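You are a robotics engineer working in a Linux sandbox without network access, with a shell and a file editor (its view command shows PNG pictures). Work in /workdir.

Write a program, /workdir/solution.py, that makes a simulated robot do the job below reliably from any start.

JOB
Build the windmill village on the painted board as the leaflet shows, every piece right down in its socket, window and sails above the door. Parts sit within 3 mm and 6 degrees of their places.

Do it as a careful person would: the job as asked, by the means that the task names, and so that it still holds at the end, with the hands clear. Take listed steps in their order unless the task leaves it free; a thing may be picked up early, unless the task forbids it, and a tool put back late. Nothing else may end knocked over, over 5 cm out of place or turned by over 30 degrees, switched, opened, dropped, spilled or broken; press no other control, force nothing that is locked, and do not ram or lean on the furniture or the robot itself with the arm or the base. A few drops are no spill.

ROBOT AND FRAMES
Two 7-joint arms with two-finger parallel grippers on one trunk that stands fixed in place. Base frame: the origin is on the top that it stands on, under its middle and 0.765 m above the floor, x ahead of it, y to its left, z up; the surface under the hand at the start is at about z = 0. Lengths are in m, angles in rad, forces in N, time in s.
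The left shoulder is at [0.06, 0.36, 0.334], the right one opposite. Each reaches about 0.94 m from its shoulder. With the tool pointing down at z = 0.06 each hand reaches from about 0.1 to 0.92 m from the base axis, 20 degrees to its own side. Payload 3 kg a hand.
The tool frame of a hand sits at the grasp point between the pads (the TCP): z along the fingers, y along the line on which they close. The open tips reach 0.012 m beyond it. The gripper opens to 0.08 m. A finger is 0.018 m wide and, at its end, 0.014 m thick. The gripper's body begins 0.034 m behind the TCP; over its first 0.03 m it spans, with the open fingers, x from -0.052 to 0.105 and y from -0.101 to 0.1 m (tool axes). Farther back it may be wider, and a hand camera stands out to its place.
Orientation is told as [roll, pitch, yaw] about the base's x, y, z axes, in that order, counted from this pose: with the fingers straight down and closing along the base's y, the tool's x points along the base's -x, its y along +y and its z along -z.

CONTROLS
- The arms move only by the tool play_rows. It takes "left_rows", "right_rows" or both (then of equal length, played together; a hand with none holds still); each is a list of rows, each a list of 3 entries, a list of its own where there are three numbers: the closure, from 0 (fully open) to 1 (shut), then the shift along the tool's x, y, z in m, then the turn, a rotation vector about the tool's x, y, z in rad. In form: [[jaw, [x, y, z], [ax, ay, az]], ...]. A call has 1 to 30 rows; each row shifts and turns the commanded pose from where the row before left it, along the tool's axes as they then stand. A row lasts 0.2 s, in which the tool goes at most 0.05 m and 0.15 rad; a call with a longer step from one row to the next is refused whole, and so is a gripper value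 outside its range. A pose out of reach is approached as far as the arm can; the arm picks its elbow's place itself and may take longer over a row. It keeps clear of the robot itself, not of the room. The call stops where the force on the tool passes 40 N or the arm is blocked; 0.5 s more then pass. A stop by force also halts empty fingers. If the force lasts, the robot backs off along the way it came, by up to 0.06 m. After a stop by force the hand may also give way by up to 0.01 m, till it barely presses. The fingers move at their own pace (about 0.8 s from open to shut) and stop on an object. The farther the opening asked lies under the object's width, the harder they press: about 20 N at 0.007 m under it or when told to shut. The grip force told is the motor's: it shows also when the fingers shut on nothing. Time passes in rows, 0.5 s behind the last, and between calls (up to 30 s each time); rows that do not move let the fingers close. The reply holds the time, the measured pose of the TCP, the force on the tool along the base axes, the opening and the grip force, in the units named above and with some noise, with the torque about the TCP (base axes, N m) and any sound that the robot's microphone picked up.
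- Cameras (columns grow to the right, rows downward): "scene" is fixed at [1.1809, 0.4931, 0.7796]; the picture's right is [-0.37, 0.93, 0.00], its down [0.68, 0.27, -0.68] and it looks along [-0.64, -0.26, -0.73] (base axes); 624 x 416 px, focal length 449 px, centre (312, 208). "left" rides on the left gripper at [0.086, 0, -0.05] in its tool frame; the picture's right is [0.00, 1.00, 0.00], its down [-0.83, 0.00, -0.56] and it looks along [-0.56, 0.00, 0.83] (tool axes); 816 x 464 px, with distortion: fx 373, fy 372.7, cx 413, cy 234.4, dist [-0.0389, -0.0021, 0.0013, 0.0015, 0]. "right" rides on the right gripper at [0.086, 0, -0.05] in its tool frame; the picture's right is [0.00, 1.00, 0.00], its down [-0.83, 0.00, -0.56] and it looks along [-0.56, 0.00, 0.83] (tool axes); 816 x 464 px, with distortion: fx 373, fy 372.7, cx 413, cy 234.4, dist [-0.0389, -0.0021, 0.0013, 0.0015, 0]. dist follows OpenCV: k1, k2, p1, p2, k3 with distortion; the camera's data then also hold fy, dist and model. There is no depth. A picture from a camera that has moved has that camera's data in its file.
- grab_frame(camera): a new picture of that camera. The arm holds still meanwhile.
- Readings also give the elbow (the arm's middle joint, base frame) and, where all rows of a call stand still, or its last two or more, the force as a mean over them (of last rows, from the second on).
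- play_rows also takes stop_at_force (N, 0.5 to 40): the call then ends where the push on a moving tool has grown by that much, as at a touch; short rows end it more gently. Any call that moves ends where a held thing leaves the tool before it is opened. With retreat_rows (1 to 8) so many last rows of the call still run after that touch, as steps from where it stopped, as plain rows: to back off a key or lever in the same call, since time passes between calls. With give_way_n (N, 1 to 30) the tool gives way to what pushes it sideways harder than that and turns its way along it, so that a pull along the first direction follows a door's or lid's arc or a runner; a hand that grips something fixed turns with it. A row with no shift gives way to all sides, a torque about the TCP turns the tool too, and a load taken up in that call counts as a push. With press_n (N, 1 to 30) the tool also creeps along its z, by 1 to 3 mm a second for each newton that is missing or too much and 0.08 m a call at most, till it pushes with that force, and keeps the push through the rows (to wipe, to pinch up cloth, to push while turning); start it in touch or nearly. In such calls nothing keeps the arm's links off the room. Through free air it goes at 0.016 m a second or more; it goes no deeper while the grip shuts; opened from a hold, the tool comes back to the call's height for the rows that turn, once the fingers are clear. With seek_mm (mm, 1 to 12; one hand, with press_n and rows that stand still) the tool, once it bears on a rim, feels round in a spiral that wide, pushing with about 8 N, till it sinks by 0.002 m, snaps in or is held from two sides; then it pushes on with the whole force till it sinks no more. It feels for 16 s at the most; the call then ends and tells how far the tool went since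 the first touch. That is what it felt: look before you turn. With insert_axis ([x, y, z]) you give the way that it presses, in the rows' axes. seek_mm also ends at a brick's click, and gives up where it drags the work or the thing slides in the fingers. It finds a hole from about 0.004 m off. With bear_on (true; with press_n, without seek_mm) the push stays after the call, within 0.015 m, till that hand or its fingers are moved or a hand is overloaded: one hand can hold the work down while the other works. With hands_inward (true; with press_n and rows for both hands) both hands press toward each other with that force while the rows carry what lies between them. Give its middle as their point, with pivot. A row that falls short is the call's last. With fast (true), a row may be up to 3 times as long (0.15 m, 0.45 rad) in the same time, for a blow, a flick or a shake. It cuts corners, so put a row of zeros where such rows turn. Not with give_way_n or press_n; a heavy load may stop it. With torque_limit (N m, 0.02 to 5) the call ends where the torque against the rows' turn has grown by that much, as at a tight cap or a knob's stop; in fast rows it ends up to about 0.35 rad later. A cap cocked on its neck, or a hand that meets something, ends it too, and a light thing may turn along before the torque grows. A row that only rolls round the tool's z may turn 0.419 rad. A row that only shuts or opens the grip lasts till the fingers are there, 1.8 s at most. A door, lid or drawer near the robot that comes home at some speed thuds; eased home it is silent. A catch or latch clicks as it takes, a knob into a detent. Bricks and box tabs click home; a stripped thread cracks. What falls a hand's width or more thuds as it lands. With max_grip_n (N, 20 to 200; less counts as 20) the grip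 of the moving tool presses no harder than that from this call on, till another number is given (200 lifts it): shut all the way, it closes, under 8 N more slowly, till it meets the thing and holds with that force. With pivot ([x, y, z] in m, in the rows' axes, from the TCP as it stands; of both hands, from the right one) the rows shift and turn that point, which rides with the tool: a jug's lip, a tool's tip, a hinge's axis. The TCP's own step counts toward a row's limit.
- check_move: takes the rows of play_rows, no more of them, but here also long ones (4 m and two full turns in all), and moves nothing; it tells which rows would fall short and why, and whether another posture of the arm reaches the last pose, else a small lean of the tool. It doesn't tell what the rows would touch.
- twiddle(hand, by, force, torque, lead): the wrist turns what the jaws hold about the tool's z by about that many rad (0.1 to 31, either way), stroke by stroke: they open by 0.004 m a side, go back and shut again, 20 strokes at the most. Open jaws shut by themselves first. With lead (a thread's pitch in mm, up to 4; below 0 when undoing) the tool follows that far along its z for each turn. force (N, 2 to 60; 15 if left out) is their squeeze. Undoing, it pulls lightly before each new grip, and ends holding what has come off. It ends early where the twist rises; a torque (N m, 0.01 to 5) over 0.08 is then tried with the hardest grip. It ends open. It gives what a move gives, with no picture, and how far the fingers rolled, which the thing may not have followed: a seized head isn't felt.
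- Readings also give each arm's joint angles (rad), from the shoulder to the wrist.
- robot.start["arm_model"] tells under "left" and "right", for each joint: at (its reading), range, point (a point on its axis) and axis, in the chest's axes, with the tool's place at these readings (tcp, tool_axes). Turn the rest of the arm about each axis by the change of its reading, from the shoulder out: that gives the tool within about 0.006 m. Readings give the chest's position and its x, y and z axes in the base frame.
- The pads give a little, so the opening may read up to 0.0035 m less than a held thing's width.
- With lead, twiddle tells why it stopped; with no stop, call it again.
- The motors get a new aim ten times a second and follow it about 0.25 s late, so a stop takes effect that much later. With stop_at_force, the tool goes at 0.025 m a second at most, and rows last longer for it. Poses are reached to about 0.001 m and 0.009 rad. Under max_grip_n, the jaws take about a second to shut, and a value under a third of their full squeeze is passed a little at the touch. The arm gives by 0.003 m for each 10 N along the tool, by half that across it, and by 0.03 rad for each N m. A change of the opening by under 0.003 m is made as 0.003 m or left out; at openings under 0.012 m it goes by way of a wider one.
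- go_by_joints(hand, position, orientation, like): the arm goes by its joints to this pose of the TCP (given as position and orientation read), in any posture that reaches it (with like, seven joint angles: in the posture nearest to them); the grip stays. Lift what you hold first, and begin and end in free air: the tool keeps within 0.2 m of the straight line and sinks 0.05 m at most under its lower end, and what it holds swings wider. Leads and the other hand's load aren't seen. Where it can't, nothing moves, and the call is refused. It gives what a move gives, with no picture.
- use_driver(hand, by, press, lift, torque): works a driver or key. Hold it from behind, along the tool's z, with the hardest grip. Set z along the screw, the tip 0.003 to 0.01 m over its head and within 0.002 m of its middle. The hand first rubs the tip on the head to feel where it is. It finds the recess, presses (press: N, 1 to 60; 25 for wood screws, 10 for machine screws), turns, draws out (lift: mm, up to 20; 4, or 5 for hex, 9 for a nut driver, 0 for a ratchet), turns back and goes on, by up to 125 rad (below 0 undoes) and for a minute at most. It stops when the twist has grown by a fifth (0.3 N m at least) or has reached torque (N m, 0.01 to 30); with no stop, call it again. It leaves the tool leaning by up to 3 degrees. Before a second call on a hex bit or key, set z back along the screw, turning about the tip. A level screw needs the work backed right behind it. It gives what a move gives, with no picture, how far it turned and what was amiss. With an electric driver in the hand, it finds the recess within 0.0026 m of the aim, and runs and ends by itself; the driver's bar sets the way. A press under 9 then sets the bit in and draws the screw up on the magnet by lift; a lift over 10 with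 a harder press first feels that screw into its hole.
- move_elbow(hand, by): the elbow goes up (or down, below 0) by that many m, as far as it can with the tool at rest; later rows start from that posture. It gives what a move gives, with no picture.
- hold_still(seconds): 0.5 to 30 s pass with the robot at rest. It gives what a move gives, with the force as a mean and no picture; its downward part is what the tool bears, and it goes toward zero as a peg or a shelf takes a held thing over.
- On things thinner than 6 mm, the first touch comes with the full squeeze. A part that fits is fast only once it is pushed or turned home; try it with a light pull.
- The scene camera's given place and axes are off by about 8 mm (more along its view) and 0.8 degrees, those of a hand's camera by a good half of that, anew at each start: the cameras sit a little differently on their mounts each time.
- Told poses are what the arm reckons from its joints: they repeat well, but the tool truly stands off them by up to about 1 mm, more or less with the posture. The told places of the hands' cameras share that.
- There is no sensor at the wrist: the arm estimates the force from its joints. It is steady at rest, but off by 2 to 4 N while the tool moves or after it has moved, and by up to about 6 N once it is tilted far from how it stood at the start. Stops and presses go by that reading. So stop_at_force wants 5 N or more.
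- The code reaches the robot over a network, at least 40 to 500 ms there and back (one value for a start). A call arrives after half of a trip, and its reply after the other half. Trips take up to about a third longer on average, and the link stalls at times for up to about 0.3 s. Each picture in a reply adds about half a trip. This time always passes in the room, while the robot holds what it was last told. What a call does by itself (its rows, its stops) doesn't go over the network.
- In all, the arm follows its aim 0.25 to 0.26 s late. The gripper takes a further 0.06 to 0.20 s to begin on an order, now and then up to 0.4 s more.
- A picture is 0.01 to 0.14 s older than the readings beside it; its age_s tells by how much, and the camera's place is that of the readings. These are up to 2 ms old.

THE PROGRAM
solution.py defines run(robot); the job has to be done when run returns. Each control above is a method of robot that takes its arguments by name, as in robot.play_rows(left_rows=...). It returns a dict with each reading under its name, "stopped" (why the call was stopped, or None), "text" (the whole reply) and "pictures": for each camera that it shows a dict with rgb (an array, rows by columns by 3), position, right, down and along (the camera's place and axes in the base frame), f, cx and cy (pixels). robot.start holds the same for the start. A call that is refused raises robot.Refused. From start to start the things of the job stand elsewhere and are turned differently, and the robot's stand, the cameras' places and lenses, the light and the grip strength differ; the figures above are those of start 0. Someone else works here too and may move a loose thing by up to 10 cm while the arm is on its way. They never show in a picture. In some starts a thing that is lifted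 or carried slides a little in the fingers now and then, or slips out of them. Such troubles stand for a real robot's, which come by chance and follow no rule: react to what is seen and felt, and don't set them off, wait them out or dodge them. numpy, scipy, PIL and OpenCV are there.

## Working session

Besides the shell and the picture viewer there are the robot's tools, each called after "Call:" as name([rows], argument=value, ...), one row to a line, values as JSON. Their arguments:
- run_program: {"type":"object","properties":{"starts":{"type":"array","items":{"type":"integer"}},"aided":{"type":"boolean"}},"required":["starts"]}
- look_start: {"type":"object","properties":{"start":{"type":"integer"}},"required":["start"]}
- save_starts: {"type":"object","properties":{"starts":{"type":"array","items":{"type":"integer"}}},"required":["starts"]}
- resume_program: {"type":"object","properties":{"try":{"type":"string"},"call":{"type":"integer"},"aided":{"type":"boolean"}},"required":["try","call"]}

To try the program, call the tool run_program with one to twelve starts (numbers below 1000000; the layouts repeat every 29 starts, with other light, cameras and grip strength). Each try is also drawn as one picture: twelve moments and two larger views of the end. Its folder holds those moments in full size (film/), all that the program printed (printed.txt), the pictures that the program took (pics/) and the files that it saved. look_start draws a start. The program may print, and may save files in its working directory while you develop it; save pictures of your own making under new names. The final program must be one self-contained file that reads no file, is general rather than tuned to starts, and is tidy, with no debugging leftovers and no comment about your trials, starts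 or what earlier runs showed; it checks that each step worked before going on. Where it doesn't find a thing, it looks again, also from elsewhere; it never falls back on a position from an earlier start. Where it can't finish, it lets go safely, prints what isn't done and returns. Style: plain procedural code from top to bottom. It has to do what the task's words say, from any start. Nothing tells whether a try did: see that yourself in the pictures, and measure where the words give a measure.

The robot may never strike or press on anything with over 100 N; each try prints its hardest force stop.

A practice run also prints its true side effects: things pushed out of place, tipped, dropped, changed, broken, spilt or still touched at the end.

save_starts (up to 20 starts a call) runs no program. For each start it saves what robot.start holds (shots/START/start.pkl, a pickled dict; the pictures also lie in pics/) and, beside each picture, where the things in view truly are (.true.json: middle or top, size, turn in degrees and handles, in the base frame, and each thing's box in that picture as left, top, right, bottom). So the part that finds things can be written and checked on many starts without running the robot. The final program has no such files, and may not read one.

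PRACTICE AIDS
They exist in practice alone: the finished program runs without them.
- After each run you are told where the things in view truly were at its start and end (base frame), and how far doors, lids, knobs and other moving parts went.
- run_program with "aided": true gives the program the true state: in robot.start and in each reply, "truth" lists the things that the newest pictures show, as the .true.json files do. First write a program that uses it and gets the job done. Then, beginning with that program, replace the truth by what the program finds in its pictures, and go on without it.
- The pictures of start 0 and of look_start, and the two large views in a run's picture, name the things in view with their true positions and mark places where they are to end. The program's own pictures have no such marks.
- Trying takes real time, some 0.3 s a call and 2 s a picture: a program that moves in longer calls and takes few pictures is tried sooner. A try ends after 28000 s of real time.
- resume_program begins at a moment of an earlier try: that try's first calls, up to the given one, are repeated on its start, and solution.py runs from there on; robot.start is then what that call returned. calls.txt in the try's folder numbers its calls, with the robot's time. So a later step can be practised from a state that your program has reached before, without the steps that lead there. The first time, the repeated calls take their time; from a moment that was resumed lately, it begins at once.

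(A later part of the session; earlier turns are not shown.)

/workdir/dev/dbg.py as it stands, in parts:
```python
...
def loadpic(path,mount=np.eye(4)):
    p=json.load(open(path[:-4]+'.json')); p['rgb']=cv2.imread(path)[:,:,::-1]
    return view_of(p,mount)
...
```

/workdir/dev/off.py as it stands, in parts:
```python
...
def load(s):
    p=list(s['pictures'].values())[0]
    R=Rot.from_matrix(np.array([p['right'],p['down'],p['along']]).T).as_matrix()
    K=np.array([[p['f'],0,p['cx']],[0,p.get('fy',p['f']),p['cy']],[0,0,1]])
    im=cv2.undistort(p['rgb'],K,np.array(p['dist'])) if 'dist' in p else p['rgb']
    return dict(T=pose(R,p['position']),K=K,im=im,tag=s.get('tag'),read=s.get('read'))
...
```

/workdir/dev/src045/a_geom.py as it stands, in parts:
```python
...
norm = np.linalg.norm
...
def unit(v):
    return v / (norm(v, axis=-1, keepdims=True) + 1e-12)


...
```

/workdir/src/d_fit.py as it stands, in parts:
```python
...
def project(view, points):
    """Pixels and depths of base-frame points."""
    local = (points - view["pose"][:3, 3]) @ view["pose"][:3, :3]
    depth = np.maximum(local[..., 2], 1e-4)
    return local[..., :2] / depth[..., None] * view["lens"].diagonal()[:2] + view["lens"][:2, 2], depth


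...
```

```bash
cd /workdir && cat dev/hooks.py && cat build.sh && cat dev/dbg.py && wc -l runs/046_start2928/calls.txt && du -sh runs/* | sort -h | tail -20
```

```text
# ======== DEV HOOKS (not in final)
import time as _time, pickle as _pickle, os as _os, traceback as _tb
np.set_printoptions(precision=1,suppress=True,linewidth=200)
_t0=_time.time(); _S={'n':0,'ov':0,'job':None}
_OPT.update(_OPT.get('per',{}).get(int((_os.getcwd()+'start-1').split('start')[1].split('/')[0] or -1) if 'start' in _os.getcwd() else -1,{}))
class _Done(BaseException): pass
class _Skip(BaseException): pass
def _log(*a):
    with open('log.txt','a') as f: print('%4d c%d'%(_time.time()-_t0,_S['n']),*a,file=f)
def _six(T): return ' '.join('%.1f'%v for v in np.r_[T[:3,3]*1000,turn_of(T)/DEG])
def _tilt(T): return round(np.arccos(np.clip(T[2,2],-1,1))/DEG)
class _Robot:
    def __init__(s,r): s._r=r; s.start=r.start; s.Refused=r.Refused
    def __getattr__(s,n):
        f=getattr(s._r,n)
        def g(**k):
            try: out=f(**k)
            except s.Refused as e: _log('   REFUSED',n,str(e)[:30],*([joints_of(_S['job'],k['hand']).round(2).tolist(),np.round(k['like'],2).tolist()] if 'like' in k and _S['job'] else [])); raise
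            if n=='go_by_joints' and _S['job']:
                q0,q1,q2=joints_of(_S['job'],k['hand']),np.array(k['like']),np.array(out[k['hand']+'_joint angles'])
                with open('swings.txt','a') as f_: print(_S['n'],int(k['hand']=='right'),*np.r_[q0,q1,q2,out['time_s']-_S['job']['reading']['time_s']].round(3),file=f_)
                if abs(q1-q2).max()>.3: _log('   ASTRAY',q0.round(2).tolist(),q1.round(2).tolist(),q2.round(2).tolist())
            if n!='check_move': _S['n']+=1
            elif 'no clear' in out['text']: _S['noclear']=_S.get('noclear',0)+1
            if out.get('stopped'):
                h=k.get('hand') or ('left' if 'left_rows' in k else 'right')
                j=_S['job'];hd=j and j['held']; _S['hard']=_S.get('hard',0)+(n=='go_by_joints' and 'left the' not in out['stopped'])
                if j and 'changed by as' not in out['stopped']: _pickle.dump({k:v for k,v in j.items() if k not in('robot','kit')},open('stop%d.pkl'%_S['n'],'wb'))
                d=inv(seat_of(j,hd['name']))@tool_pose({'reading':out},h)@hd['pose'] if hd else None
                _log('   touch' if 'changed by as' in out['stopped'] else '   STOP '+n+' '+out['stopped'][:120],d[:3,3]*1000 if hd and norm(d[:3,3])<.04 else np.array(out[h+'_position'])*1000)
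            for key in out:
                if 'sound' in key or 'heard' in key: _log('   SOUND',n,out[key])
            return out
        return g
def _overlay(view,shape,T,text,size=300):
    c,d=project(view,carry(T,shape['middle'])); r=shape['radius']*1.15*view['lens'][0,0]/d;k=size/(2*r)
    A=np.array([[k,0,size/2-k*c[0]],[0,k,size/2-k*c[1]]])
    if view['pose'][2,1]>0: A=np.array([[-1,0,size],[0,-1,size]])@np.vstack([A,[0,0,1]])
    im=cv2.warpAffine(np.ascontiguousarray(view['image'][:,:,::-1]),A,(size,size),flags=cv2.INTER_CUBIC)
    rims,b=outline(view,shape,T,[],250)
    for p in project(view,carry(T,rims[:,0]))[0]@A[:,:2].T+A[:,2]: cv2.circle(im,(int(p[0]*16),int(p[1]*16)),12,(0,255,0),-1,cv2.LINE_AA,4)
    for cc,t in (((0,0,0),3),((255,255,255),1)): cv2.putText(im,text,(3,14),0,.45,cc,t)
    return im
def _wrap(name,after,before=None):
    f=globals()[name]
    def g(*a,**k):
        b=before(*a,**k) if before else None
        r=f(*a,**k)
        try: after(r,b,*a,**k)
        except Exception: _log('hook error',name,_tb.format_exc()[-300:])
        return r
    globals()[name]=g
def _keep(kind,name,shape,T,views,score):
    _os.makedirs('ov',exist_ok=True)
    for i,v in enumerate(views): cv2.imwrite('ov/%04d_%d_%s_%s.jpg'%(_S['n'],i,kind,name.replace(' ','')),_overlay(v,shape,T,'c%d %s %.2f'%(_S['n'],kind,score)))
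    small=[dict(v,image=cv2.imencode('.jpg',v['image'],[1,97])[1],fingers=[t for _,t in v['fingers']]) for v in views]
    _pickle.dump((name,T,small,dict(_S['job']['poses']),_S['job']['board']),open('ov/%04d_%s_%s.pkl'%(_S['n'],kind,name.replace(' ','')),'wb'))
def _a(r,b,shape,views,prior,*a): _S['prev']=_S.get('fit'); _S['fit']=(r[0],r[1],views,prior)
_wrap('best_fit',_a)
def _a(r,b,job,hand,name):
    T,s,views,_=_S['fit']; _keep('look',name,job['kit'][name],T,views,s); e=seat_error(job,name)
    _log(' look',hand[0],name,r,'%.2f'%s,len(views),'mid',carry(T,job['kit'][name]['middle'])*1000,'tilt',_tilt(T),'UNMARKED'*(name in job['unmarked']),'err %.1f %.1f %.1f'%(e[0]/MM,e[1]/MM,e[2]/DEG) if e[0]<.02 else '')
_wrap('look_closely',_a)
def _a(r,b,job,view,*a):
    h=job['held']; _keep('held',h['name'],job['kit'][h['name']],view['tool']@h['pose'],[view],_S['prev'][1])
    d=h['pose']@inv(b)
    if not r or norm(d[:3,3])>_OPT.get('quiet',1)*.001 or norm(turn_of(d))>_OPT.get('quiet',1)*1.2*DEG:
        _log('   held',r,'%.2f %.2f'%(_S['prev'][1],_S['fit'][1]) if _S['fit'][2][0] is view else 'skin','d',_six(d),'w %.1f'%(job['reading'][h['hand']+'_width']*1000))
_wrap('see_held',_a,lambda job,view,*a:job['held']['pose'].copy())
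def _a(r,b,job,view):
    d=inv(b)@job['board']
    if not r or norm(d[:3,3])>.0015: _log('   board',r,_six(d))
_wrap('follow_board',_a,lambda job,view:job['board'])
def _a(r,b,job,hand,name,*a):
    if not r:
        _pickle.dump({k:v for k,v in job.items() if k not in('robot','kit')},open('noplan%d.pkl'%_S['n'],'wb')); return _log('  NO PLAN',hand,name)
    sh=job['kit'][name];G=sh['grasps'][r['grasp']];T=seat_of(job,r['socket'])@r['spin'] if r['socket'] else r['pose']
    _log('  plan',hand[0],(r['socket'] and r['socket']+' STANDUP'*bool(r['leaning'])) or 'rest %s t%d'%(T[:2,3]*1000,_tilt(T)),'w',round(sh['widths'][r['grasp']]*1000),'at',G[:3,3]*1000,'tilts',180-_tilt(job['poses'][name]@G),180-_tilt(T@G))
_wrap('plan_move',_a)
def _a(r,b,job,hand,name,*a):
    if len(job['failed'])>b or _S.get('noclear'): _log('  approach',bool(r),'refused',len(job['failed'])-b,'no-clear',_S.pop('noclear',0))
_wrap('approach',_a,lambda job,*a:len(job['failed']))
_wrap('take_hold',lambda r,b,job,hand,*a: r or _log('  PICK FAILED fit %.2f'%_S['fit'][1],'grip',_S.get('grip')),lambda *a:_S.pop('grip',0))
def _a(r,b,job,hand,target,*a,**k):
    if not r and not job['reading']['stopped']: _log('   SHORT',_six(inv(target)@tool_pose(job,hand)),job['reading']['text'][-160:].replace(chr(10),' ') if 'short' in job['reading']['text'] else '')
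_wrap('glide',_a)
def _a(r,b,job,hand,opening,**k):
    if opening==0: _S['grip']=r
_wrap('set_jaws',_a)
_wrap('insert',lambda r,b,*a: r or _log('  INSERT FAILED'))
_wrap('lay_down',lambda r,b,*a: r or _log('  LAY FAILED'))
_wrap('travel',lambda r,b,*a: r or _log('  TRAVEL FAILED'))
_wrap('find_board',lambda r,b,*a: _log('  FIND BOARD',r))
def _b(job,way):
    h=job['held']; d=inv(seat_of(job,h['name']))@tool_pose(job,h['hand'])@h['pose']
    if norm(d[:3,3])<.03: _log('   release at',_six(d))
    if _OPT.get('press') and norm(d[:3,3])<.03:
        job['reading']=job['robot'].play_rows(**{h['hand']+'_rows':[[1,[0,0,0],[0,0,0]]]*10},press_n=18,insert_axis=(-way@job['aim'][h['hand']][:3,:3]).tolist())
        _log('   pressed',job['reading']['text'][-200:].replace(chr(10),' ') if 'click' in job['reading']['text'] else '');see_held(job,snap(job,h['hand']))
        _log('   after press',_six(inv(seat_of(job,h['name']))@tool_pose(job,h['hand'])@h['pose']))
_wrap('let_go',lambda *a:0,_b)
_wrap('calibrate',lambda r,b,job,hand: _log('calibrate',hand,r,r and _six(job['mount'][hand]),'board',_six(job['board'])))
def _a(r,b,job,scans,names):
    _log('recognise',len(scans),'scans; missing',[n for n in names if n not in job['poses']])
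    if len(names)>3 or any(n not in job['poses'] for n in names): _pickle.dump(({k:v for k,v in job.items() if k not in('robot','kit')},[(v,c.astype(np.float32)) for v,c in scans]),open('scan%d.pkl'%_S['n'],'wb'))
_wrap('recognise',_a)
def _b(job,name):
    if name not in job['seated']: _pickle.dump({k:v for k,v in job.items() if k not in('robot','kit')},open('job%d.pkl'%_S['n'],'wb'))
    _log('==',name); _S['t']=_time.time()
    if name==_OPT.get('until'): raise _Done()
_wrap('set_piece',lambda *a:0,_b)
_sp=set_piece; _S['skipped']=[]
def set_piece(job,name):
    if name in _S['skipped']: return True
    if name not in _OPT.get('only',[name]): _S['skipped'].append(name); return True
    try: r=(job['kit'][name]['on'] not in _S['skipped']) and _sp(job,name)
    except _Skip: r=False
    if not r:
        _log('GAVE UP',name); print('GAVE UP',name)
        _S['skipped'].append(name)
    return True
def _b(*a):
    if _time.time()-_S.get('t',_t0)>_OPT.get('limit',900)+400*(not a[0]['seated']) and not a[0]['held']: _log('TIME LIMIT'); raise _Skip()
_wrap('snap',lambda *a:0,_b)
_begin=begin
def begin(robot):
    if 'job' in _OPT:
        job=_pickle.load(open(_OPT['job'],'rb')); job.update(robot=robot,kit=build_kit()); job.setdefault('lost',{}); job.setdefault('moves',0); job.setdefault('bumps',[]); job.setdefault('tight',False); job.setdefault('unseen',np.zeros((0,3))); job['seated']=set(job['seated']); _S['n']=int(_OPT['job'].split('job')[-1][:-4])
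    else: job=_begin(robot)
    _S['job']=job
    return job
_run=run
def run(robot):
    try: _run(_Robot(robot))
    except _Done: pass
    except Exception: _log(_tb.format_exc()); raise
    _log('end')
def _a(r,b,prior,T):
    if abs(prior['spread'][2]-.0025)<1e-9 and abs(prior['spread'][0]-.0003)<1e-9 and _S.get('fit') and _S['fit'][0] is T: _log('   roof %.1f score %.2f'%(r[2]*1000,_S['fit'][1]))
_wrap('departure',_a)
def _a(r,b,views,planes,*a,**k):
    if _OPT.get('sweeps'):
        _S['sw']=_S.get('sw',0)+1; _pickle.dump(([dict(v,fingers=[t for _,t in v['fingers']]) for v in views],r.astype(np.float32)),open('sweep%d.pkl'%_S['sw'],'wb'))
_wrap('sweep',_a)
def _b(*a):
    if _time.time()-_t0>_OPT.get('total',3600): _log('TOTAL LIMIT'); raise _Done()
    if _S.get('hard',0)>_OPT.get('hard',2): _log('TOO MANY STOPS'); raise _Done()
_wrap('snap',lambda *a:0,_b); _wrap('travel',lambda *a:0,_b)


def _a(r,b,points): _log('tall',len(points),len(r)); np.save('tall.npy',points.astype(np.float32))
_wrap('of_large_bodies',_a)
if _OPT.get('exp'): exec(open('/workdir/dev/'+_OPT['exp']).read())
#!/bin/bash
# ./build.sh            -> final;   ./build.sh "dict(until='x',job='path',limit=900)" -> with dev hooks
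cd /workdir; cat src/*.py > solution.py
if [ -n "$1" ]; then echo "_OPT=$1" >> solution.py; cat dev/hooks.py >> solution.py; fi
python3 -c "import solution" && rm -rf __pycache__
import glob,pickle,time,sys,os
for f in sorted(glob.glob('/workdir/src/*.py')): exec(compile(open(f).read(),f,'exec'))
np.set_printoptions(precision=2, suppress=True, linewidth=170)
from off import sheet, grid
def overlay(view,items,centre=None,size=370,radius=None,text=''):
    shape,T=items[0]
    c,d=project(view,carry(T,shape['middle']) if centre is None else centre)
    r=(radius or shape['radius'])*1.1*view['lens'][0,0]/d;k=size/(2*r)
    A=np.array([[k,0,size/2-k*c[0]],[0,k,size/2-k*c[1]]])
    if view['pose'][2,1]>0: A=np.array([[-1,0,size],[0,-1,size]])@np.vstack([A,[0,0,1]])
    im=cv2.warpAffine(np.ascontiguousarray(view['image'][:,:,::-1]),A,(size,size),flags=cv2.INTER_CUBIC)
    for (shape,T),col in zip(items,[(0,255,0),(255,0,255),(255,255,0),(0,255,255)]*5):
        rims,b=outline(view,shape,T,[],500)
        for p,bb in zip(project(view,carry(T,rims[:,0]))[0]@A[:,:2].T+A[:,2],b):
            cv2.circle(im,(int(p[0]*16),int(p[1]*16)),14,col,-1,cv2.LINE_AA,4)
    for cc,t in (((0,0,0),3),((255,255,255),1)): cv2.putText(im,text,(3,14),0,.45,cc,t)
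    return im
import json
def loadpic(path,mount=np.eye(4)):
    p=json.load(open(path[:-4]+'.json')); p['rgb']=cv2.imread(path)[:,:,::-1]
    return view_of(p,mount)
def truth_of(start):
    out={}
    for f in glob.glob(f'/workdir/shots/{start}/pics/*.true.json'):
        for t in json.load(open(f))['things']: out[t['name']]=t
    return out
def topmap(cloud,px=.0012,zmax=.09,lo=None,hi=None):
    lo=cloud[:,:2].min(0) if lo is None else np.array(lo); hi=cloud[:,:2].max(0) if hi is None else np.array(hi)
    w,h=((hi-lo)/px).astype(int)+2
    a=np.zeros((h,w,3),np.uint8);b=a.copy()
    c=cloud[((cloud[:,:2]>lo)&(cloud[:,:2]<hi)).all(1)];c=c[np.argsort(c[:,2])]
    cm=cv2.applyColorMap(np.arange(256,dtype=np.uint8)[None],cv2.COLORMAP_TURBO)[0]
    u=((c[:,0]-lo[0])/px).astype(int);v=((hi[1]-c[:,1])/px).astype(int)
    for du,dv in ((1,1),(0,1),(1,0),(0,0)):
        if c.shape[1]>3: a[v+dv,u+du]=np.clip(c[:,5:2:-1],0,255)
        b[v+dv,u+du]=cm[np.clip((c[:,2]+.005)/zmax*255,0,255).astype(int)]
    return a,b
TRUE={"tower foot":"mill tower foot","tower top":"mill tower top","olive tree":"little olive tree","donkey":"clay donkey"}
def vs_truth(shape,T,t):
    return np.r_[(carry(T,shape['middle'])-t['centre'])*1000,np.arccos(np.clip(T[2,2],-1,1))/DEG-t['tilt'],(np.arctan2(T[1,0],T[0,0])/DEG-t['yaw']+180)%360-180].round(1)
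def loadov(path):
    name,T,small,poses,board=pickle.load(open(path,'rb'))
    views=[dict(v,image=cv2.imdecode(v['image'],1),fingers=[(FINGER,t) for t in v['fingers']]) for v in small]
    return name,T,views,poses,board
def verdict_on(*a): return ""
def loadjob(path):
    job=pickle.load(open('/workdir/runs/'+path,'rb')); job['kit']=build_kit(); job.setdefault('lost',{}); job.setdefault('bumps',[]); job.setdefault('tight',False); job.setdefault('unseen',np.zeros((0,3))); job['seated']=set(job['seated']); job['robot']=type('R',(),{'check_move':lambda s,**k:{'text':''}})(); return job
def roommap(room,c,r=.09,zmax=.05,px=740):
    h=room['fine'];g=np.mgrid[-r:r:px*1j,-r:r:px*1j];P=np.dstack([c[0]+g[1],c[1]-g[0],0*g[0]])
    return cv2.applyColorMap(np.clip(-above(h,0,P)/zmax*255,0,255).astype(np.uint8),cv2.COLORMAP_TURBO)
def why(job,hand,name):
    shape,T=job['kit'][name],job['poses'][name]; room=surroundings(job,name)
    chosen=clears_piece(shape,axis_out(job,name)@T[:3,:3],np.arange(len(shape['grasps'])))
    tools=T@shape['grasps'][chosen];w=shape['widths'][chosen]
    for ww in np.unique(w):
        k=w==ww
        f=lowest_over(room['fine'],1,tools[k],both_fingers(FINGER_FINE,np.minimum(OPEN,w[k]+PLAY)))*1000
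        f0=lowest_over(room['fine'],0,tools[k],both_fingers(FINGER_FINE,w[k]))*1000
        h=lowest_over(room['fine'],2,tools[k],HAND_FINE)*1000
        print('w',ww,'clear',k.sum(),'finger best',f.max().round(1),(f>1.5).sum(),'closed',(f0>1).sum(),'hand',(h>5).sum(),'crowd',np.isfinite(crowding(job,hand,room,tools[k],w[k])).sum(),'stance',np.isfinite(stance_costs(job,hand,room,tools[k],w[k])).sum())
    print('spots',np.round(free_spots(job,hand,room,shape['radius']+.005),2)[:,:2].tolist() if free_spots(job,hand,room,shape['radius']+.005) else None)
def upgrade(job):
    job.setdefault('lost',{})
    if 'hanging' not in job:
        points=job['tall'];job["tall"], crown = points[points[:, 2] <= 0.29], points[points[:, 2] > 0.29]
        stems = np.r_[np.median(crown[:, :2], axis=0), 0.15] - crown
        job["tall"] = np.vstack([job["tall"], crown + 0.45 * stems])
        job["hanging"] = np.vstack([crown] + [crown + share * stems - 0.06 * Z for share in (0, 0.2, 0.35)])
    return job
def tilt(T): return round(np.arccos(np.clip(T[2,2],-1,1))/DEG)
def show(job,name,r):
    if not r: return print(name,'NO PLAN')
    sh=job['kit'][name];G=sh['grasps'][r['grasp']];T=seat_of(job,r['socket'])@r['spin'] if r['socket'] else r['pose']
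    print(name,'->',r['socket'] or 'rest %s t%d'%(T[:2,3]*1000,tilt(T)),'w',round(sh['widths'][r['grasp']]*1000),'at',G[:3,3]*1000,'tilts',180-tilt(job['poses'][name]@G),180-tilt(T@G))
    return T
2753 runs/046_start2928/calls.txt
228M	runs/037_start106
228M	runs/045_start137
230M	runs/045_start131
230M	runs/045_start140
237M	runs/043_start125
237M	runs/045_start142
241M	runs/037_start191
242M	runs/036_start162
251M	runs/045_start181
267M	runs/037_start93
267M	runs/045_start145
271M	runs/045_start141
276M	runs/043_start130
281M	runs/043_start355
282M	runs/043_start127
315M	runs/037_start138
356M	runs/037_start97
394M	runs/043_start129
432M	runs/036_start123
478M	runs/046_start2928
```

View /workdir/runs/046_start2928/film.png

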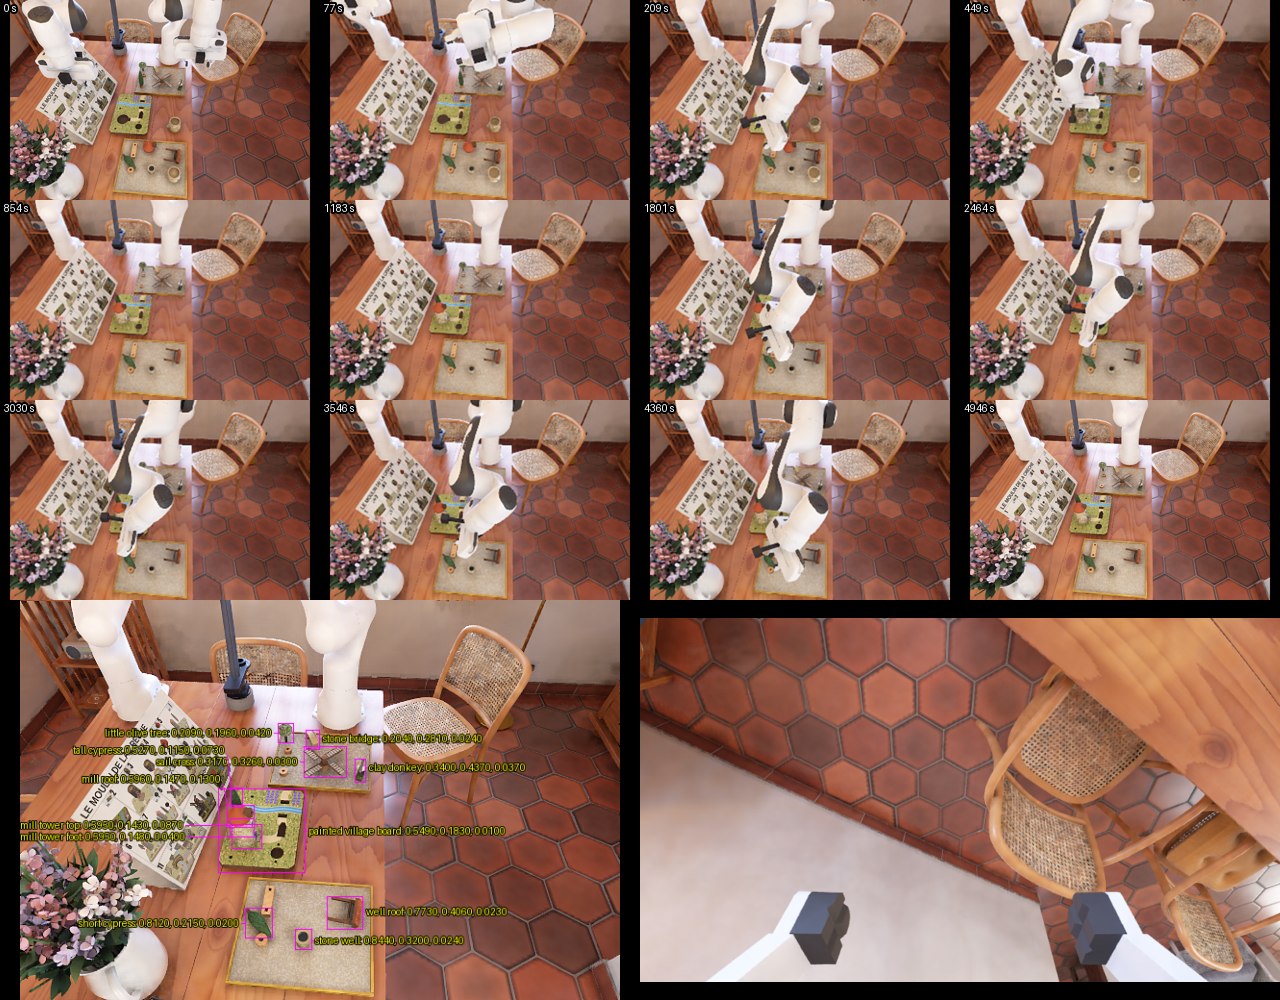

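```bash
cd /workdir && for d in runs/0[0-3]* runs/04[0-5]*; do rm -rf $d/pics; done; du -sh /workdir; cat dev/seen.py; cat dev/pics.py; cd dev && python3 seen.py 046_start2928 500 1000 0.812 0.215 0.02 8
```

```text
11G	/workdir
"""seen.py RUN lo hi x y z [n] : thumbnails of pictures that have the point in view"""
import sys; sys.path.insert(0,'/workdir/dev')
from dbg import *
run,lo,hi=sys.argv[1],int(sys.argv[2]),int(sys.argv[3]);p=np.array(list(map(float,sys.argv[4:7])));n=int(sys.argv[7]) if len(sys.argv)>7 else 12
fs=[]
for f in glob.glob(f'/workdir/runs/{run}/pics/*.json'):
    k=int(f.split('/')[-1].split('_')[0])
    if lo<=k<=hi:
        j=json.load(open(f));d=p-j['position'];z=d@j['along']
        if z>0 and abs(d@j['right']/z)<1.05 and abs(d@j['down']/z)<.6: fs.append((k,f))
fs.sort();print([k for k,_ in fs]);fs=[fs[i] for i in np.unique(np.linspace(0,len(fs)-1,n).astype(int))]
w=3 if len(fs)>4 else 2; W=1200//w;H=W*464//816
ims=[cv2.putText(cv2.resize(cv2.imread(f[:-5]+'.png'),(W,H),interpolation=cv2.INTER_AREA),f.split('/')[-1][:-5],(3,15),0,.5,(0,255,0),2) for k,f in fs]
while len(ims)%w: ims.append(ims[0]*0)
cv2.imwrite('/workdir/v/a.png',np.vstack([np.hstack(ims[i:i+w]) for i in range(0,len(ims),w)]))
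"""pics.py RUN n n n ... -> v/a.png (whole pictures, 2 per row)"""
import sys,glob,cv2,numpy as np
ims=[cv2.putText(cv2.imread(glob.glob(f'/workdir/runs/{sys.argv[1]}/pics/{int(k):03d}_*.png')[0]),k,(5,20),0,.7,(0,255,0),2) for k in sys.argv[2:]]
ims=[cv2.resize(i,(680,387),interpolation=cv2.INTER_AREA) for i in ims];ims+=[0*ims[0]]*(len(ims)%2)
cv2.imwrite('/workdir/v/a.png',np.vstack([np.hstack(ims[i:i+2]) for i in range(0,len(ims),2)]))
[501, 509, 533, 536, 539, 542, 545, 548, 551, 554, 557, 560, 563, 567, 570, 573, 576, 579, 583, 591, 594, 597, 600, 603, 606, 609, 612, 615, 619, 622, 625, 628, 631, 634, 637, 641, 649, 652, 655, 658, 661, 664, 667, 670, 674, 677, 680, 683, 686, 689, 692, 695, 699, 707, 710, 713, 716, 719, 722, 725, 728, 731, 734, 738, 741, 744, 747, 750, 753, 757, 765, 768, 771, 774, 777, 780, 783, 786, 789, 792, 795, 798, 801, 804, 807, 811, 815, 822, 825, 828, 831, 835, 838, 841, 844, 847, 850, 853, 856, 859, 862, 865, 868, 872, 880, 883, 886, 889, 892, 895, 898, 901, 904, 907, 910, 913, 916, 919, 922, 926, 930, 937, 940, 943, 946, 949, 952, 955, 958, 961, 964, 967, 971, 974, 977, 980, 983, 987, 994, 997, 1000]
```

View /workdir/v/a.png

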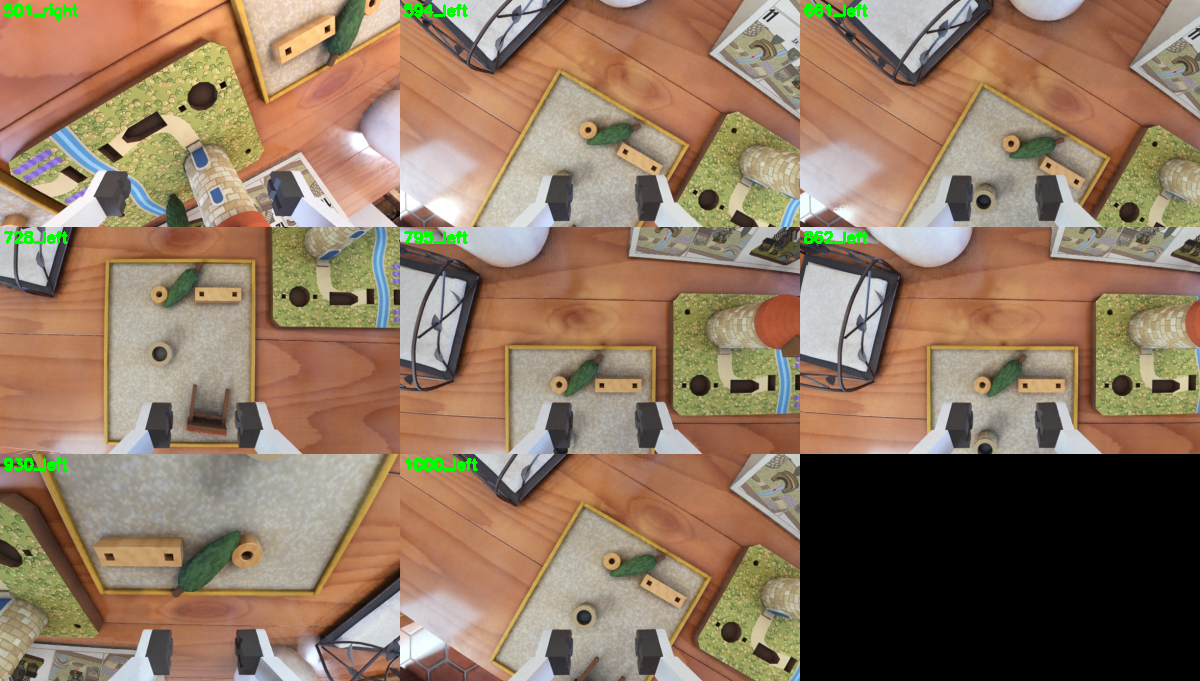

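```bash
cd /workdir && cat src/c_pieces.py && cat src/e_room.py; du -sh runs/045_start131/*  | sort -h | tail -5; df -h /workdir
```

```text
ASKEW = 6  # from this cost on, a pinch has its jaws askew


def round_pinches(*rings):
    """Pinches (middle, closing direction, width, cost) all round a piece, from (height, width, cost)."""
    return [((0, 0, z), turns(2, a * DEG) @ X, width, cost) for z, width, cost in rings for a in range(0, 180, 15)]


def flat_pinches(*pinches):
    """These pinches, and as a last resort the same with the jaws askew, which turn the piece as they close."""
    askew = [(middle, across, width / np.cos(skew) + 20 * np.tan(skew), cost + ASKEW * skew / 0.26, twist)
             for middle, across, width, cost in pinches for skew in (0.26, 0.52)
             for twist in carry(inv(turned_up(across)), lathe([(skew, 0)], 4))]
    return list(pinches) + [pinch for pinch in askew if pinch[2] < 70]


LEANS = np.array([turn(X * 90 * DEG) @ turn(Y * a * DEG) @ shift(Z * reach * MM)
                  for a in np.arange(0, 360, 7.5) for reach in (4, 0, -3, -6, -8.5)])
LEAN_COSTS = np.resize((0.1, 0, 0.1, 0.4, 1), len(LEANS))


def grasps_of(nips, across, width, cost, twist=np.zeros(3)):
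    """The ways to pinch these points: the tool's poses in the piece, open and shut, their widths and their costs."""
    stack, extras = np.vstack([inv(turned_up(side * across)) @ LEANS for side in (1, -1)]), np.tile(LEAN_COSTS, 2)
    nips = np.atleast_2d(nips) * MM
    at = shift(nips.mean(0))
    on_pads = (carry(inv(at @ stack), nips)[..., 2] < 10.3 * MM).all(1)
    stack = stack[on_pads]
    return at @ turn(twist) @ stack, at @ stack, np.full(len(stack), width * MM), cost + extras[on_pads]


def closes_cleanly(shape, grasps, widths):
    """Whether the closing fingers stay off all of a piece but what they are to pinch."""
    corner = shape["corners"].min(0) - 3 * MM
    size = ((shape["corners"].max(0) - corner) / MM).astype(int) + 4
    cells = corner + (np.indices(size).reshape(3, -1).T + 0.5) * MM
    taken = np.isfinite(shape["tree"].query(cells, distance_upper_bound=1.3 * MM)[0]).reshape(size)
    clean = []
    for k in range(0, len(grasps), 500):
        points = carry(grasps[k:k + 500], both_fingers(FINGER_FINE, widths[k:k + 500] + 6 * MM))
        at = np.clip(((points - corner) / MM).astype(int), 0, size - 1)
        clean.append(~taken[at[..., 0], at[..., 1], at[..., 2]].any(1))
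    return np.concatenate(clean)


UPS = cKDTree(np.vstack([sphere(3000), np.eye(3), -np.eye(3)]))


def tumbling(solids, hull):
    """For each direction that may point up in a piece, its centre's height and the direction it tips over to."""
    bulk = np.array([ConvexHull(body["corners"]).volume for body in solids])
    centre = bulk @ np.array([body["corners"].mean(0) for body in solids]) / bulk.sum()
    heights = ((centre - hull) @ UPS.data.T).max(0)
    near = UPS.query(UPS.data, 19)[1]
    lower = near[np.arange(UPS.n), (heights[near] + 0.1 * MM * (np.arange(19) > 0)).argmin(1)]
    for _ in range(8):
        lower = lower[lower]
    return heights, lower


def comes_to_rest(shape, up):
    return UPS.data[shape["rest"][UPS.query(up)[1]]]


def settled(shape, T):
    """The pose that a piece falls into when it is let go on level ground."""
    middle = carry(T, shape["middle"])
    fallen = shift(middle) @ turned_up(T[:3, :3] @ comes_to_rest(shape, T[2, :3])) @ shift(-middle) @ T
    return shift(Z * (carry(T, shape["hull"])[:, 2].min() - carry(fallen, shape["hull"])[:, 2].min())) @ fallen


def piece(solids, mouth, alike, pinches, on=None, depth=8.7, mark=None):
    """A piece with what it stands on, its socket's mouth and depth, and in how many turns it looks alike."""
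    shape = shape_of(solids)
    mouth = mouth if np.ndim(mouth) == 2 else shift(np.array(mouth) * MM)
    shape.update(on=on, seat=mouth @ shift(-Z * depth * MM), depth=depth * MM, alike=alike, mark=mark,
                 hull=shape["corners"][ConvexHull(shape["corners"]).vertices])
    shape["ragged"] = any(body["colour"] in (COLOURS["cypress"], COLOURS["olive"]) for body in solids)
    grasps, grips, widths, costs = (np.concatenate(column) for column in zip(*(grasps_of(*pinch) for pinch in pinches)))
    clean = closes_cleanly(shape, grasps, widths)
    shape.update(grasps=grasps[clean], grips=grips[clean], widths=widths[clean], costs=costs[clean])
    shape["heights"], shape["rest"] = tumbling(solids, shape["hull"])
    shape["tippy"] = np.ptp(shape["hull"][shape["hull"][:, 2] < 0.1 * MM, 1]) < 8 * MM
    return shape


TREES = ("tall cypress", "short cypress", "olive tree")


def build_kit():
    """The pieces in the leaflet's order."""
    return {
        "tower foot": piece(tower_foot(), (-45, 40, 0), 1, round_pinches((47, 55, 0), (14, 58, 2)), mark="blue"),
        "tower top": piece(tower_top(), (0, 0, 60), 1, round_pinches((39, 53, 0), (16, 54, 2)),
                           "tower foot", 8, "blue"),
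        "mill roof": piece(mill_roof(), (0, 0, 50), 1, round_pinches((13.5, 57, 0)), "tower top", 8, "wood"),
        "tall cypress": piece(cypress(125), (22, 68, 0), ROUND,
                              round_pinches((35, 26, 1), (52, 26, 0), (72, 25, 0.2), (92, 21, 0.5), (108, 18, 2.5))),
        "short cypress": piece(cypress(85), (-103, 66, 0), ROUND,
                               round_pinches((28, 26, 1), (40, 26, 0), (50, 25, 0.1), (60, 23, 1.5), (70, 20, 4))),
        "olive tree": piece(olive_tree(), (95, 50, 0), ROUND, round_pinches((51, 49, 0), (9, 8, 1))),
        "sail cross": piece(sail_cross(), AXLE_MOUTH, 4, [((0, 0, 41), across, 16, 0) for across in (X, Y)]
                            + round_pinches((41, 16, 4), (9, 7, 3)), "mill roof", 23),
        "stone well": piece(stone_well(), (-83, -48, 0), ROUND, round_pinches((28, 34, 0), (8, 32, 2))),
        "well roof": piece(well_roof(), (-83, -48, 0), 2,
                           flat_pinches(((0, 0, 59), Y, 31, 1.5), ((0, -8, 60), X, 58, 1.5), ((0, 8, 60), X, 58, 1.5))
                           + [((0, 0, 62), X, 58, 0), ((-25, 0, 28), X, 6, 4), ((25, 0, 28), X, 6, 4)]),
        "stone bridge": piece(stone_bridge(), (58, -45, 0), 2,
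                              flat_pinches(((0, 0, 25), Y, 24, 0), *(((x, 0, 20), Y, 24, 1.5) for x in (-19, 19)))
                              + [((0, 0, z), X, 60, 3) for z in (11, 19)]
                              + [((0, y, 25), Z, 12.5, 5) for y in (-6, 6)]),
        "donkey": piece(clay_donkey(), (-11, -50, 0), 1,
                        flat_pinches(((-2.8, 0, 37), Y, 23, 0), ((-15, 0, 7), Y, 19.4, 1.5), ((5, 0, 7), Y, 19.4, 1.5))
                        + [((0, 0, 6), X, 46, 1), ((20, 0, 47), Y, 8, 4)]
                        + [(((-19, 0, 34), (29, 0, z)), X, 49, 2) for z in (42, 46)])}


# ---------------------------------------------------------------- keeping clear of things

def crust(hulls, spacing):
    """Points on the faces and edges of convex hulls."""
    solids = [solid(hull) for hull in hulls]
    edges = [np.linspace(a, b, int(norm(b - a) / spacing) + 2) for s in solids for a, b, _, _ in s["edges"]]
    points = np.vstack([s["corners"] for s in solids] + edges + [skin_points(s, spacing)[:, :3] for s in solids])
    return points[thin_out(points, spacing)]


HAND_HULLS = [np.vstack([box((-19, 19), (-98, 98), (-34,)), box((-21, 21), (-101, 101), (-42,)),
                         box((-21, 21), (-104, 104), (-110,))]),
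              box((-52, -28), (-17, 17), (-46, -86)), lathe([(34, -88), (45, -112), (45, -150)], 12),
              slab([(86, -47), (107, -66), (90, -87), (68, -68)], (-18, 18)),
              slab([(20, -86), (20, -100), (80, -80), (76, -68)], (-7, 7)), box((-28, 28), (-96, 96), (-112, -150))]
FINGER_HULLS = [box((-9, 9), (0, 14.5), (12, -9)),
                np.vstack([box((-9, 9), (2, 15), (-9,)), box((-10.5, 10.5), (6, 27), (-24, -34))])]
HAND_DENSE, HAND_FINE, HAND_COARSE = (crust(HAND_HULLS, spacing * MM) for spacing in (3, 8, 15))
FINGER_FINE, FINGER_COARSE = crust(FINGER_HULLS, 4 * MM), crust(FINGER_HULLS, 12 * MM)
FINGER = joined([solid(hull) for hull in FINGER_HULLS])
HEADROOM = 0.79  # a lamp hangs over the table
POST_BALLS = np.array([(0, 0, 0.03, 0.06), (-0.02, 0, 0.1, 0.09)]
                      + [(0, 0, z, 0.045) for z in np.arange(0.2, 0.9, 0.06)])


def both_fingers(points, opening):
    """One finger's points as both fingers', for one opening or for an array of them."""
    moved = points + np.multiply.outer(opening / 2, Y)[..., None, :]
    return np.concatenate([moved, moved * (1, -1, 1)], -2)


def relief(points, cell, spreads, floor=0.0, hanging=np.zeros((0, 3))):
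    """A height map of points, with the top and underside of hanging ones, in layers widened by so many cells."""
    both = np.vstack([points, hanging])[:, :2]
    corner = both.min(0) - (max(spreads) + 2) * cell
    size = ((both.max(0) - corner) / cell).astype(int) + max(spreads) + 3
    heights = np.full((*size, 3), (floor, -9, -9), np.float32)
    for k, some in enumerate((points, hanging, hanging * (1, 1, -1))):
        cells = ((some[:, :2] - corner) / cell).astype(int)
        np.maximum.at(heights[..., k], tuple(cells.T), some[:, 2].astype(np.float32))
    discs = [(np.hypot(*np.mgrid[-n:n + 1, -n:n + 1]) < n + 0.5).astype(np.uint8) for n in spreads]
    return {"corner": corner, "cell": cell, "layers": [cv2.dilate(heights, disc) for disc in discs]}


def above(heights, layer, points):
    """How high points lie over a layer of a height map, or how far under what hangs there."""
    grid = heights["layers"][layer]
    i, j = (np.clip(((points[..., k] - heights["corner"][k]) / heights["cell"]).astype(int), 0, grid.shape[k] - 1)
            for k in (0, 1))
    z, there = points[..., 2], grid.reshape(-1, 3).take(i * grid.shape[1] + j, axis=0)
    return np.minimum(z - there[..., 0], np.maximum(z - there[..., 1], -there[..., 2] - z))


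def surroundings(job, without=None):
    """Height maps of all that is on the table, but for one piece. Where no scan has reached, the tallest may stand."""
    points = [job["clutter"], job["tall"], job["unseen"] + 0.135 * Z, carry(job["board"], BOARD_POINTS)]
    pieces = {**job["lost"], **job["poses"]}
    points += [carry(T, job["kit"][name]["points"]) for name, T in pieces.items() if name != without]
    points = np.vstack(points)
    return {"fine": relief(points, 2 * MM, (0, 1, 3, 6), hanging=job["hanging"]),
            "coarse": relief(points, 10 * MM, (2, 5, 8), hanging=job["hanging"])}


def joints_of(job, hand):
    return np.array(job["reading"][hand + "_joint angles"])


def gap_to_balls(points, middles, radii):
    """For stacks of points and of balls, the distance from each point to the nearest ball."""
    squares = ((points ** 2).sum(-1)[..., None] + (middles ** 2).sum(-1)[..., None, :]
               - 2 * points @ np.swapaxes(middles, -1, -2))
    return (np.sqrt(np.maximum(squares, 0)) - radii).min(-1)


def gap_to_robot(job, hand, points):
    """The distance from points to the pedestals of both arms, to the post and to the other arm."""
    other = HANDS[hand == "left"]
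    frames = link_frames(other, joints_of(job, other))
    on_hand = [(0, -0.07, -0.07), (0, 0.07, -0.07), (0, 0, -0.04), (0.07, 0, -0.07)]
    middles = np.vstack([arm_balls(other, frames), carry(frames[6], on_hand), POST_BALLS[:, :3]])
    gap = gap_to_balls(points, middles, np.r_[ARM_BALLS[:, 4], [0.07] * 4, POST_BALLS[:, 3]] + 0.02)
    for shoulder in SHOULDER.values():
        pedestal = np.interp(points[..., 2], (0.02, 0.07, 0.2, 0.33, 0.4), (0.078, 0.092, 0.072, 0.072, -0.1))
        gap = np.minimum(gap, norm(points[..., :2] - shoulder[:2], axis=-1) - pedestal)
    return gap


def arm_gap(job, hand, joints, room, carried):
    """For a stack of postures, the least gap between the arm and the room, or the robot and itself."""
    frames = link_frames(hand, joints)
    balls, radii = arm_balls(hand, frames), ARM_BALLS[:, 4]
    points = carry(frames[:, 6], carried)
    gaps = [above(room["coarse"], k, balls[:, 4:]) - np.sqrt(np.maximum(0, radii[4:] ** 2 - aside ** 2))
            for k, aside in enumerate((0, 0.015, 0.045))]
    gaps += [gap_to_robot(job, hand, balls[:, 5:]) - radii[5:], gap_to_robot(job, hand, points),
             gap_to_balls(points, balls[:, :12], radii[:12]),
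             gap_to_balls(balls[:, 11:], balls[:, :4], radii[:4]) - radii[11:],
             HEADROOM + 0.02 - balls[..., 2] - radii, HEADROOM + 0.02 - points[..., 2]]
    gaps += [norm(balls - bumped, axis=2).max(1, keepdims=True) - 0.06 for bumped in job["bumps"]]
    return np.hstack(gaps).min(1)


def hand_points(opening, shape=None, held=None):
    """Points that cover a hand, its fingers and a piece that it holds, in the tool's frame."""
    points = [HAND_COARSE, both_fingers(FINGER_COARSE, np.float64(opening))]
    if shape:
        points.append(carry(held, shape["points"][thin_out(shape["points"], 10 * MM)]))
    return np.vstack(points)


def carried_points(job, hand):
    held = job["held"]
    load = (job["kit"][held["name"]], held["pose"]) if held and held["hand"] == hand else ()
    return hand_points(job["reading"][hand + "_width"], *load)


def in_free_air(tools, room, carried):
    return above(room["fine"], 3, carry(tools, carried)).min(-1) > 0.012


def best_posture(job, hand, tools, costs, room, near=None, carried=HAND_COARSE, gap=0.025):
    """The cheapest clear posture for any of the tool poses: (index of the pose, joints), or None."""
    index, joints = postures(hand, tools)
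    cost = np.asarray(costs)[index] + strain(joints)
    cost += 0.2 * norm(joints - joints_of(job, hand), axis=1) if near is None else 3 * norm(joints - near, axis=1)
    order = np.argsort(cost)[:3000]
    for first in range(0, len(order), 60):
        batch = order[first:first + 60]
        clear = batch[arm_gap(job, hand, joints[batch], room, carried) > gap]
        if len(clear):
            return index[clear[0]], joints[clear[0]]
    return None


def leg_is_clear(job, hand, start, end, room, carried):
    """Whether a straight line of joints keeps its distance, or at least comes no nearer than it begins."""
    joints = np.linspace(start, end, int(norm(end - start) / 0.03) + 3)
    for every in (8, 1):
        if not in_free_air(tool_at(hand, joints[1:-1:every]), room, carried).all():
            return False
        gaps = arm_gap(job, hand, joints[::2 * every], room, carried)
        if gaps.min() < min(0.012, gaps[0] - 0.002):
            return False
    return True


def route(job, hand, goal, room, detour):
    """Postures that lead to the goal through free air, each in a straight line of joints from the last."""
    start, carried = joints_of(job, hand), carried_points(job, hand)
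    if not detour and leg_is_clear(job, hand, start, goal, room, carried):
        return [goal]
    stops = []
    for joints, rise in itertools.product((start, goal), (0.05, 0.12, 0.22)):
        T = tool_at(hand, joints)
        outward = unit((T[:3, 3] - SHOULDER[hand]) * (1, 1, 0))
        raised = np.array([shift(rise * (Z + k * outward)) @ T for k in (0, -0.5, 0.5)])
        found = best_posture(job, hand, raised, (0, 0.2, 0.2), room, joints, carried)
        if found:
            stops.append(found[1])
    for round_ in range(5):
        shares = job["chance"].random((24, 1))
        random = start + shares * (goal - start) + job["chance"].normal(0, 0.15 + 0.12 * round_, (24, 7))
        random += job["chance"].random((24, 1)) * ((0, -0.2, 0, 2.0, 0, 1.3, 0) - random) * (0, 1, 0.5, 1, 0, 1, 0)
        random = np.clip(random, JOINT_LOW + 0.1, JOINT_HIGH - 0.1)
        tools = tool_at(hand, random)
        good = in_free_air(tools, room, carried) & (arm_gap(job, hand, random, room, carried) > 0.03)
        stops += list(random[good & (tools[:, 2, 3] < 0.65) & (tools[:, 0, 3] > 0)])
        nodes = np.array([start, goal] + stops)
        lengths = norm(nodes[:, None] - nodes, axis=2) + 0.2
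        queue = [(lengths[0, k] + lengths[k, 1], [0, k]) for k in range(2, len(nodes))]
        reached = {0}
        while queue:
            queue.sort(reverse=True)
            estimate, path = queue.pop()
            last = path[-1]
            if last in reached or not leg_is_clear(job, hand, nodes[path[-2]], nodes[last], room, carried):
                continue
            if last == 1:
                return list(nodes[path[1:]])
            reached.add(last)
            queue += [(estimate - lengths[last, 1] + lengths[last, k] + lengths[k, 1], path + [k])
                      for k in range(len(nodes)) if k not in reached]
    return None


12M	runs/045_start131/job364.pkl
12M	runs/045_start131/job434.pkl
13M	runs/045_start131/stop456.pkl
24M	runs/045_start131/ov
68M	runs/045_start131/scan242.pkl
Filesystem      Size  Used Avail Use% Mounted on
/dev/vda        252G   12G   70G  15% /
```

```bash
cd /workdir/dev && cat > t50.py <<'E'
from dbg import *
run='046_start2928';p=np.array([.812,.215,.02])
fs=[]
for f in glob.glob(f'/workdir/runs/{run}/pics/*.json'):
    j=json.load(open(f));d=p-j['position'];z=d@j['along']
    if z>0 and abs(d@j['right']/z)<.8 and abs(d@j['down']/z)<.4: fs.append((round(norm(d),3),int(f.split('/')[-1].split('_')[0]),f,unit(d)))
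fs.sort(key=lambda t:t[:2]);kept=[]
for t in fs:
    if all(t[3]@k[3]<.95 for k in kept): kept.append(t)
print([(k[0],k[1],k[3].round(1).tolist()) for k in kept])
ims=[]
for d,k,f,w in kept[:6]:
    v=loadpic(f[:-5]+'.png');c,dd=project(v,p);r=.07*v['lens'][0,0]/dd;s=430;kk=s/(2*r)
    A=np.array([[kk,0,s/2-kk*c[0]],[0,kk,s/2-kk*c[1]]]);ims.append(cv2.warpAffine(np.ascontiguousarray(v['image'][:,:,::-1]),A,(s,s),flags=cv2.INTER_CUBIC))
while len(ims)%3: ims.append(ims[0]*0)
cv2.imwrite('/workdir/v/a.png',np.vstack([np.hstack(ims[i:i+3]) for i in range(0,len(ims),3)]))
E
python3 t50.py; grep -n "def cypress" -A14 ../src/c_models.py
```

```text
[(np.float64(0.159), 753, [0.6, 0.3, -0.8]), (np.float64(0.159), 1700, [0.6, -0.0, -0.8]), (np.float64(0.16), 757, [-0.0, -0.6, -0.8]), (np.float64(0.16), 1704, [-0.3, -0.6, -0.8]), (np.float64(0.244), 379, [0.3, -0.9, -0.4]), (np.float64(0.279), 594, [-0.1, 0.1, -1.0]), (np.float64(0.284), 606, [0.1, -0.2, -1.0]), (np.float64(0.289), 683, [0.2, 0.2, -1.0]), (np.float64(0.326), 338, [-0.3, -0.9, -0.4]), (np.float64(0.434), 1692, [0.9, 0.1, -0.4]), (np.float64(0.601), 0, [0.7, -0.5, -0.6]), (np.float64(0.883), 0, [-0.3, -0.2, -0.9])]
75:def cypress(height):
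76-    profile = zip((5.6, 10, 12.5, 13.3, 12.7, 11.2, 7.8, 4.8, 1.2), (0, 0.06, 0.15, 0.3, 0.48, 0.66, 0.83, 0.95, 1))
77-    return [solid(lathe([(3, 0), (4, 1), (4, 16)], 12), "bark"),
78-            solid(lathe([(r, 14.2 + share * (height - 14.2)) for r, share in profile], 16), "cypress")]
79-
80-
81-def olive_tree():
82-    crown = [(24.7 * np.sin(a), 50.8 + 16.6 * np.cos(a)) for a in np.linspace(0.15, np.pi - 0.15, 10)]
83-    return [solid(lathe([(3, 0), (4, 1), (4, 21)], 12), "bark"), solid(lathe([(4, 21), (8.5, 37)], 12), "bark"),
84-            solid(lathe(crown, 20), "olive")]
85-
86-
87-def sail_cross():
88-    solids = [solid(lathe([(2, 0), (3.5, 2.5), (3.5, 23)], 12), "wood"), solid(lathe([(8, 23), (8, 45)], 16), "wood")]
89-    blade = [(box((6, 74), (-1.4, 1.4), (29.2, 33.2)), "wood"), (box((20.2, 73.8), (19.6, 21.2), (29.6, 31.6)), "wood"),
```

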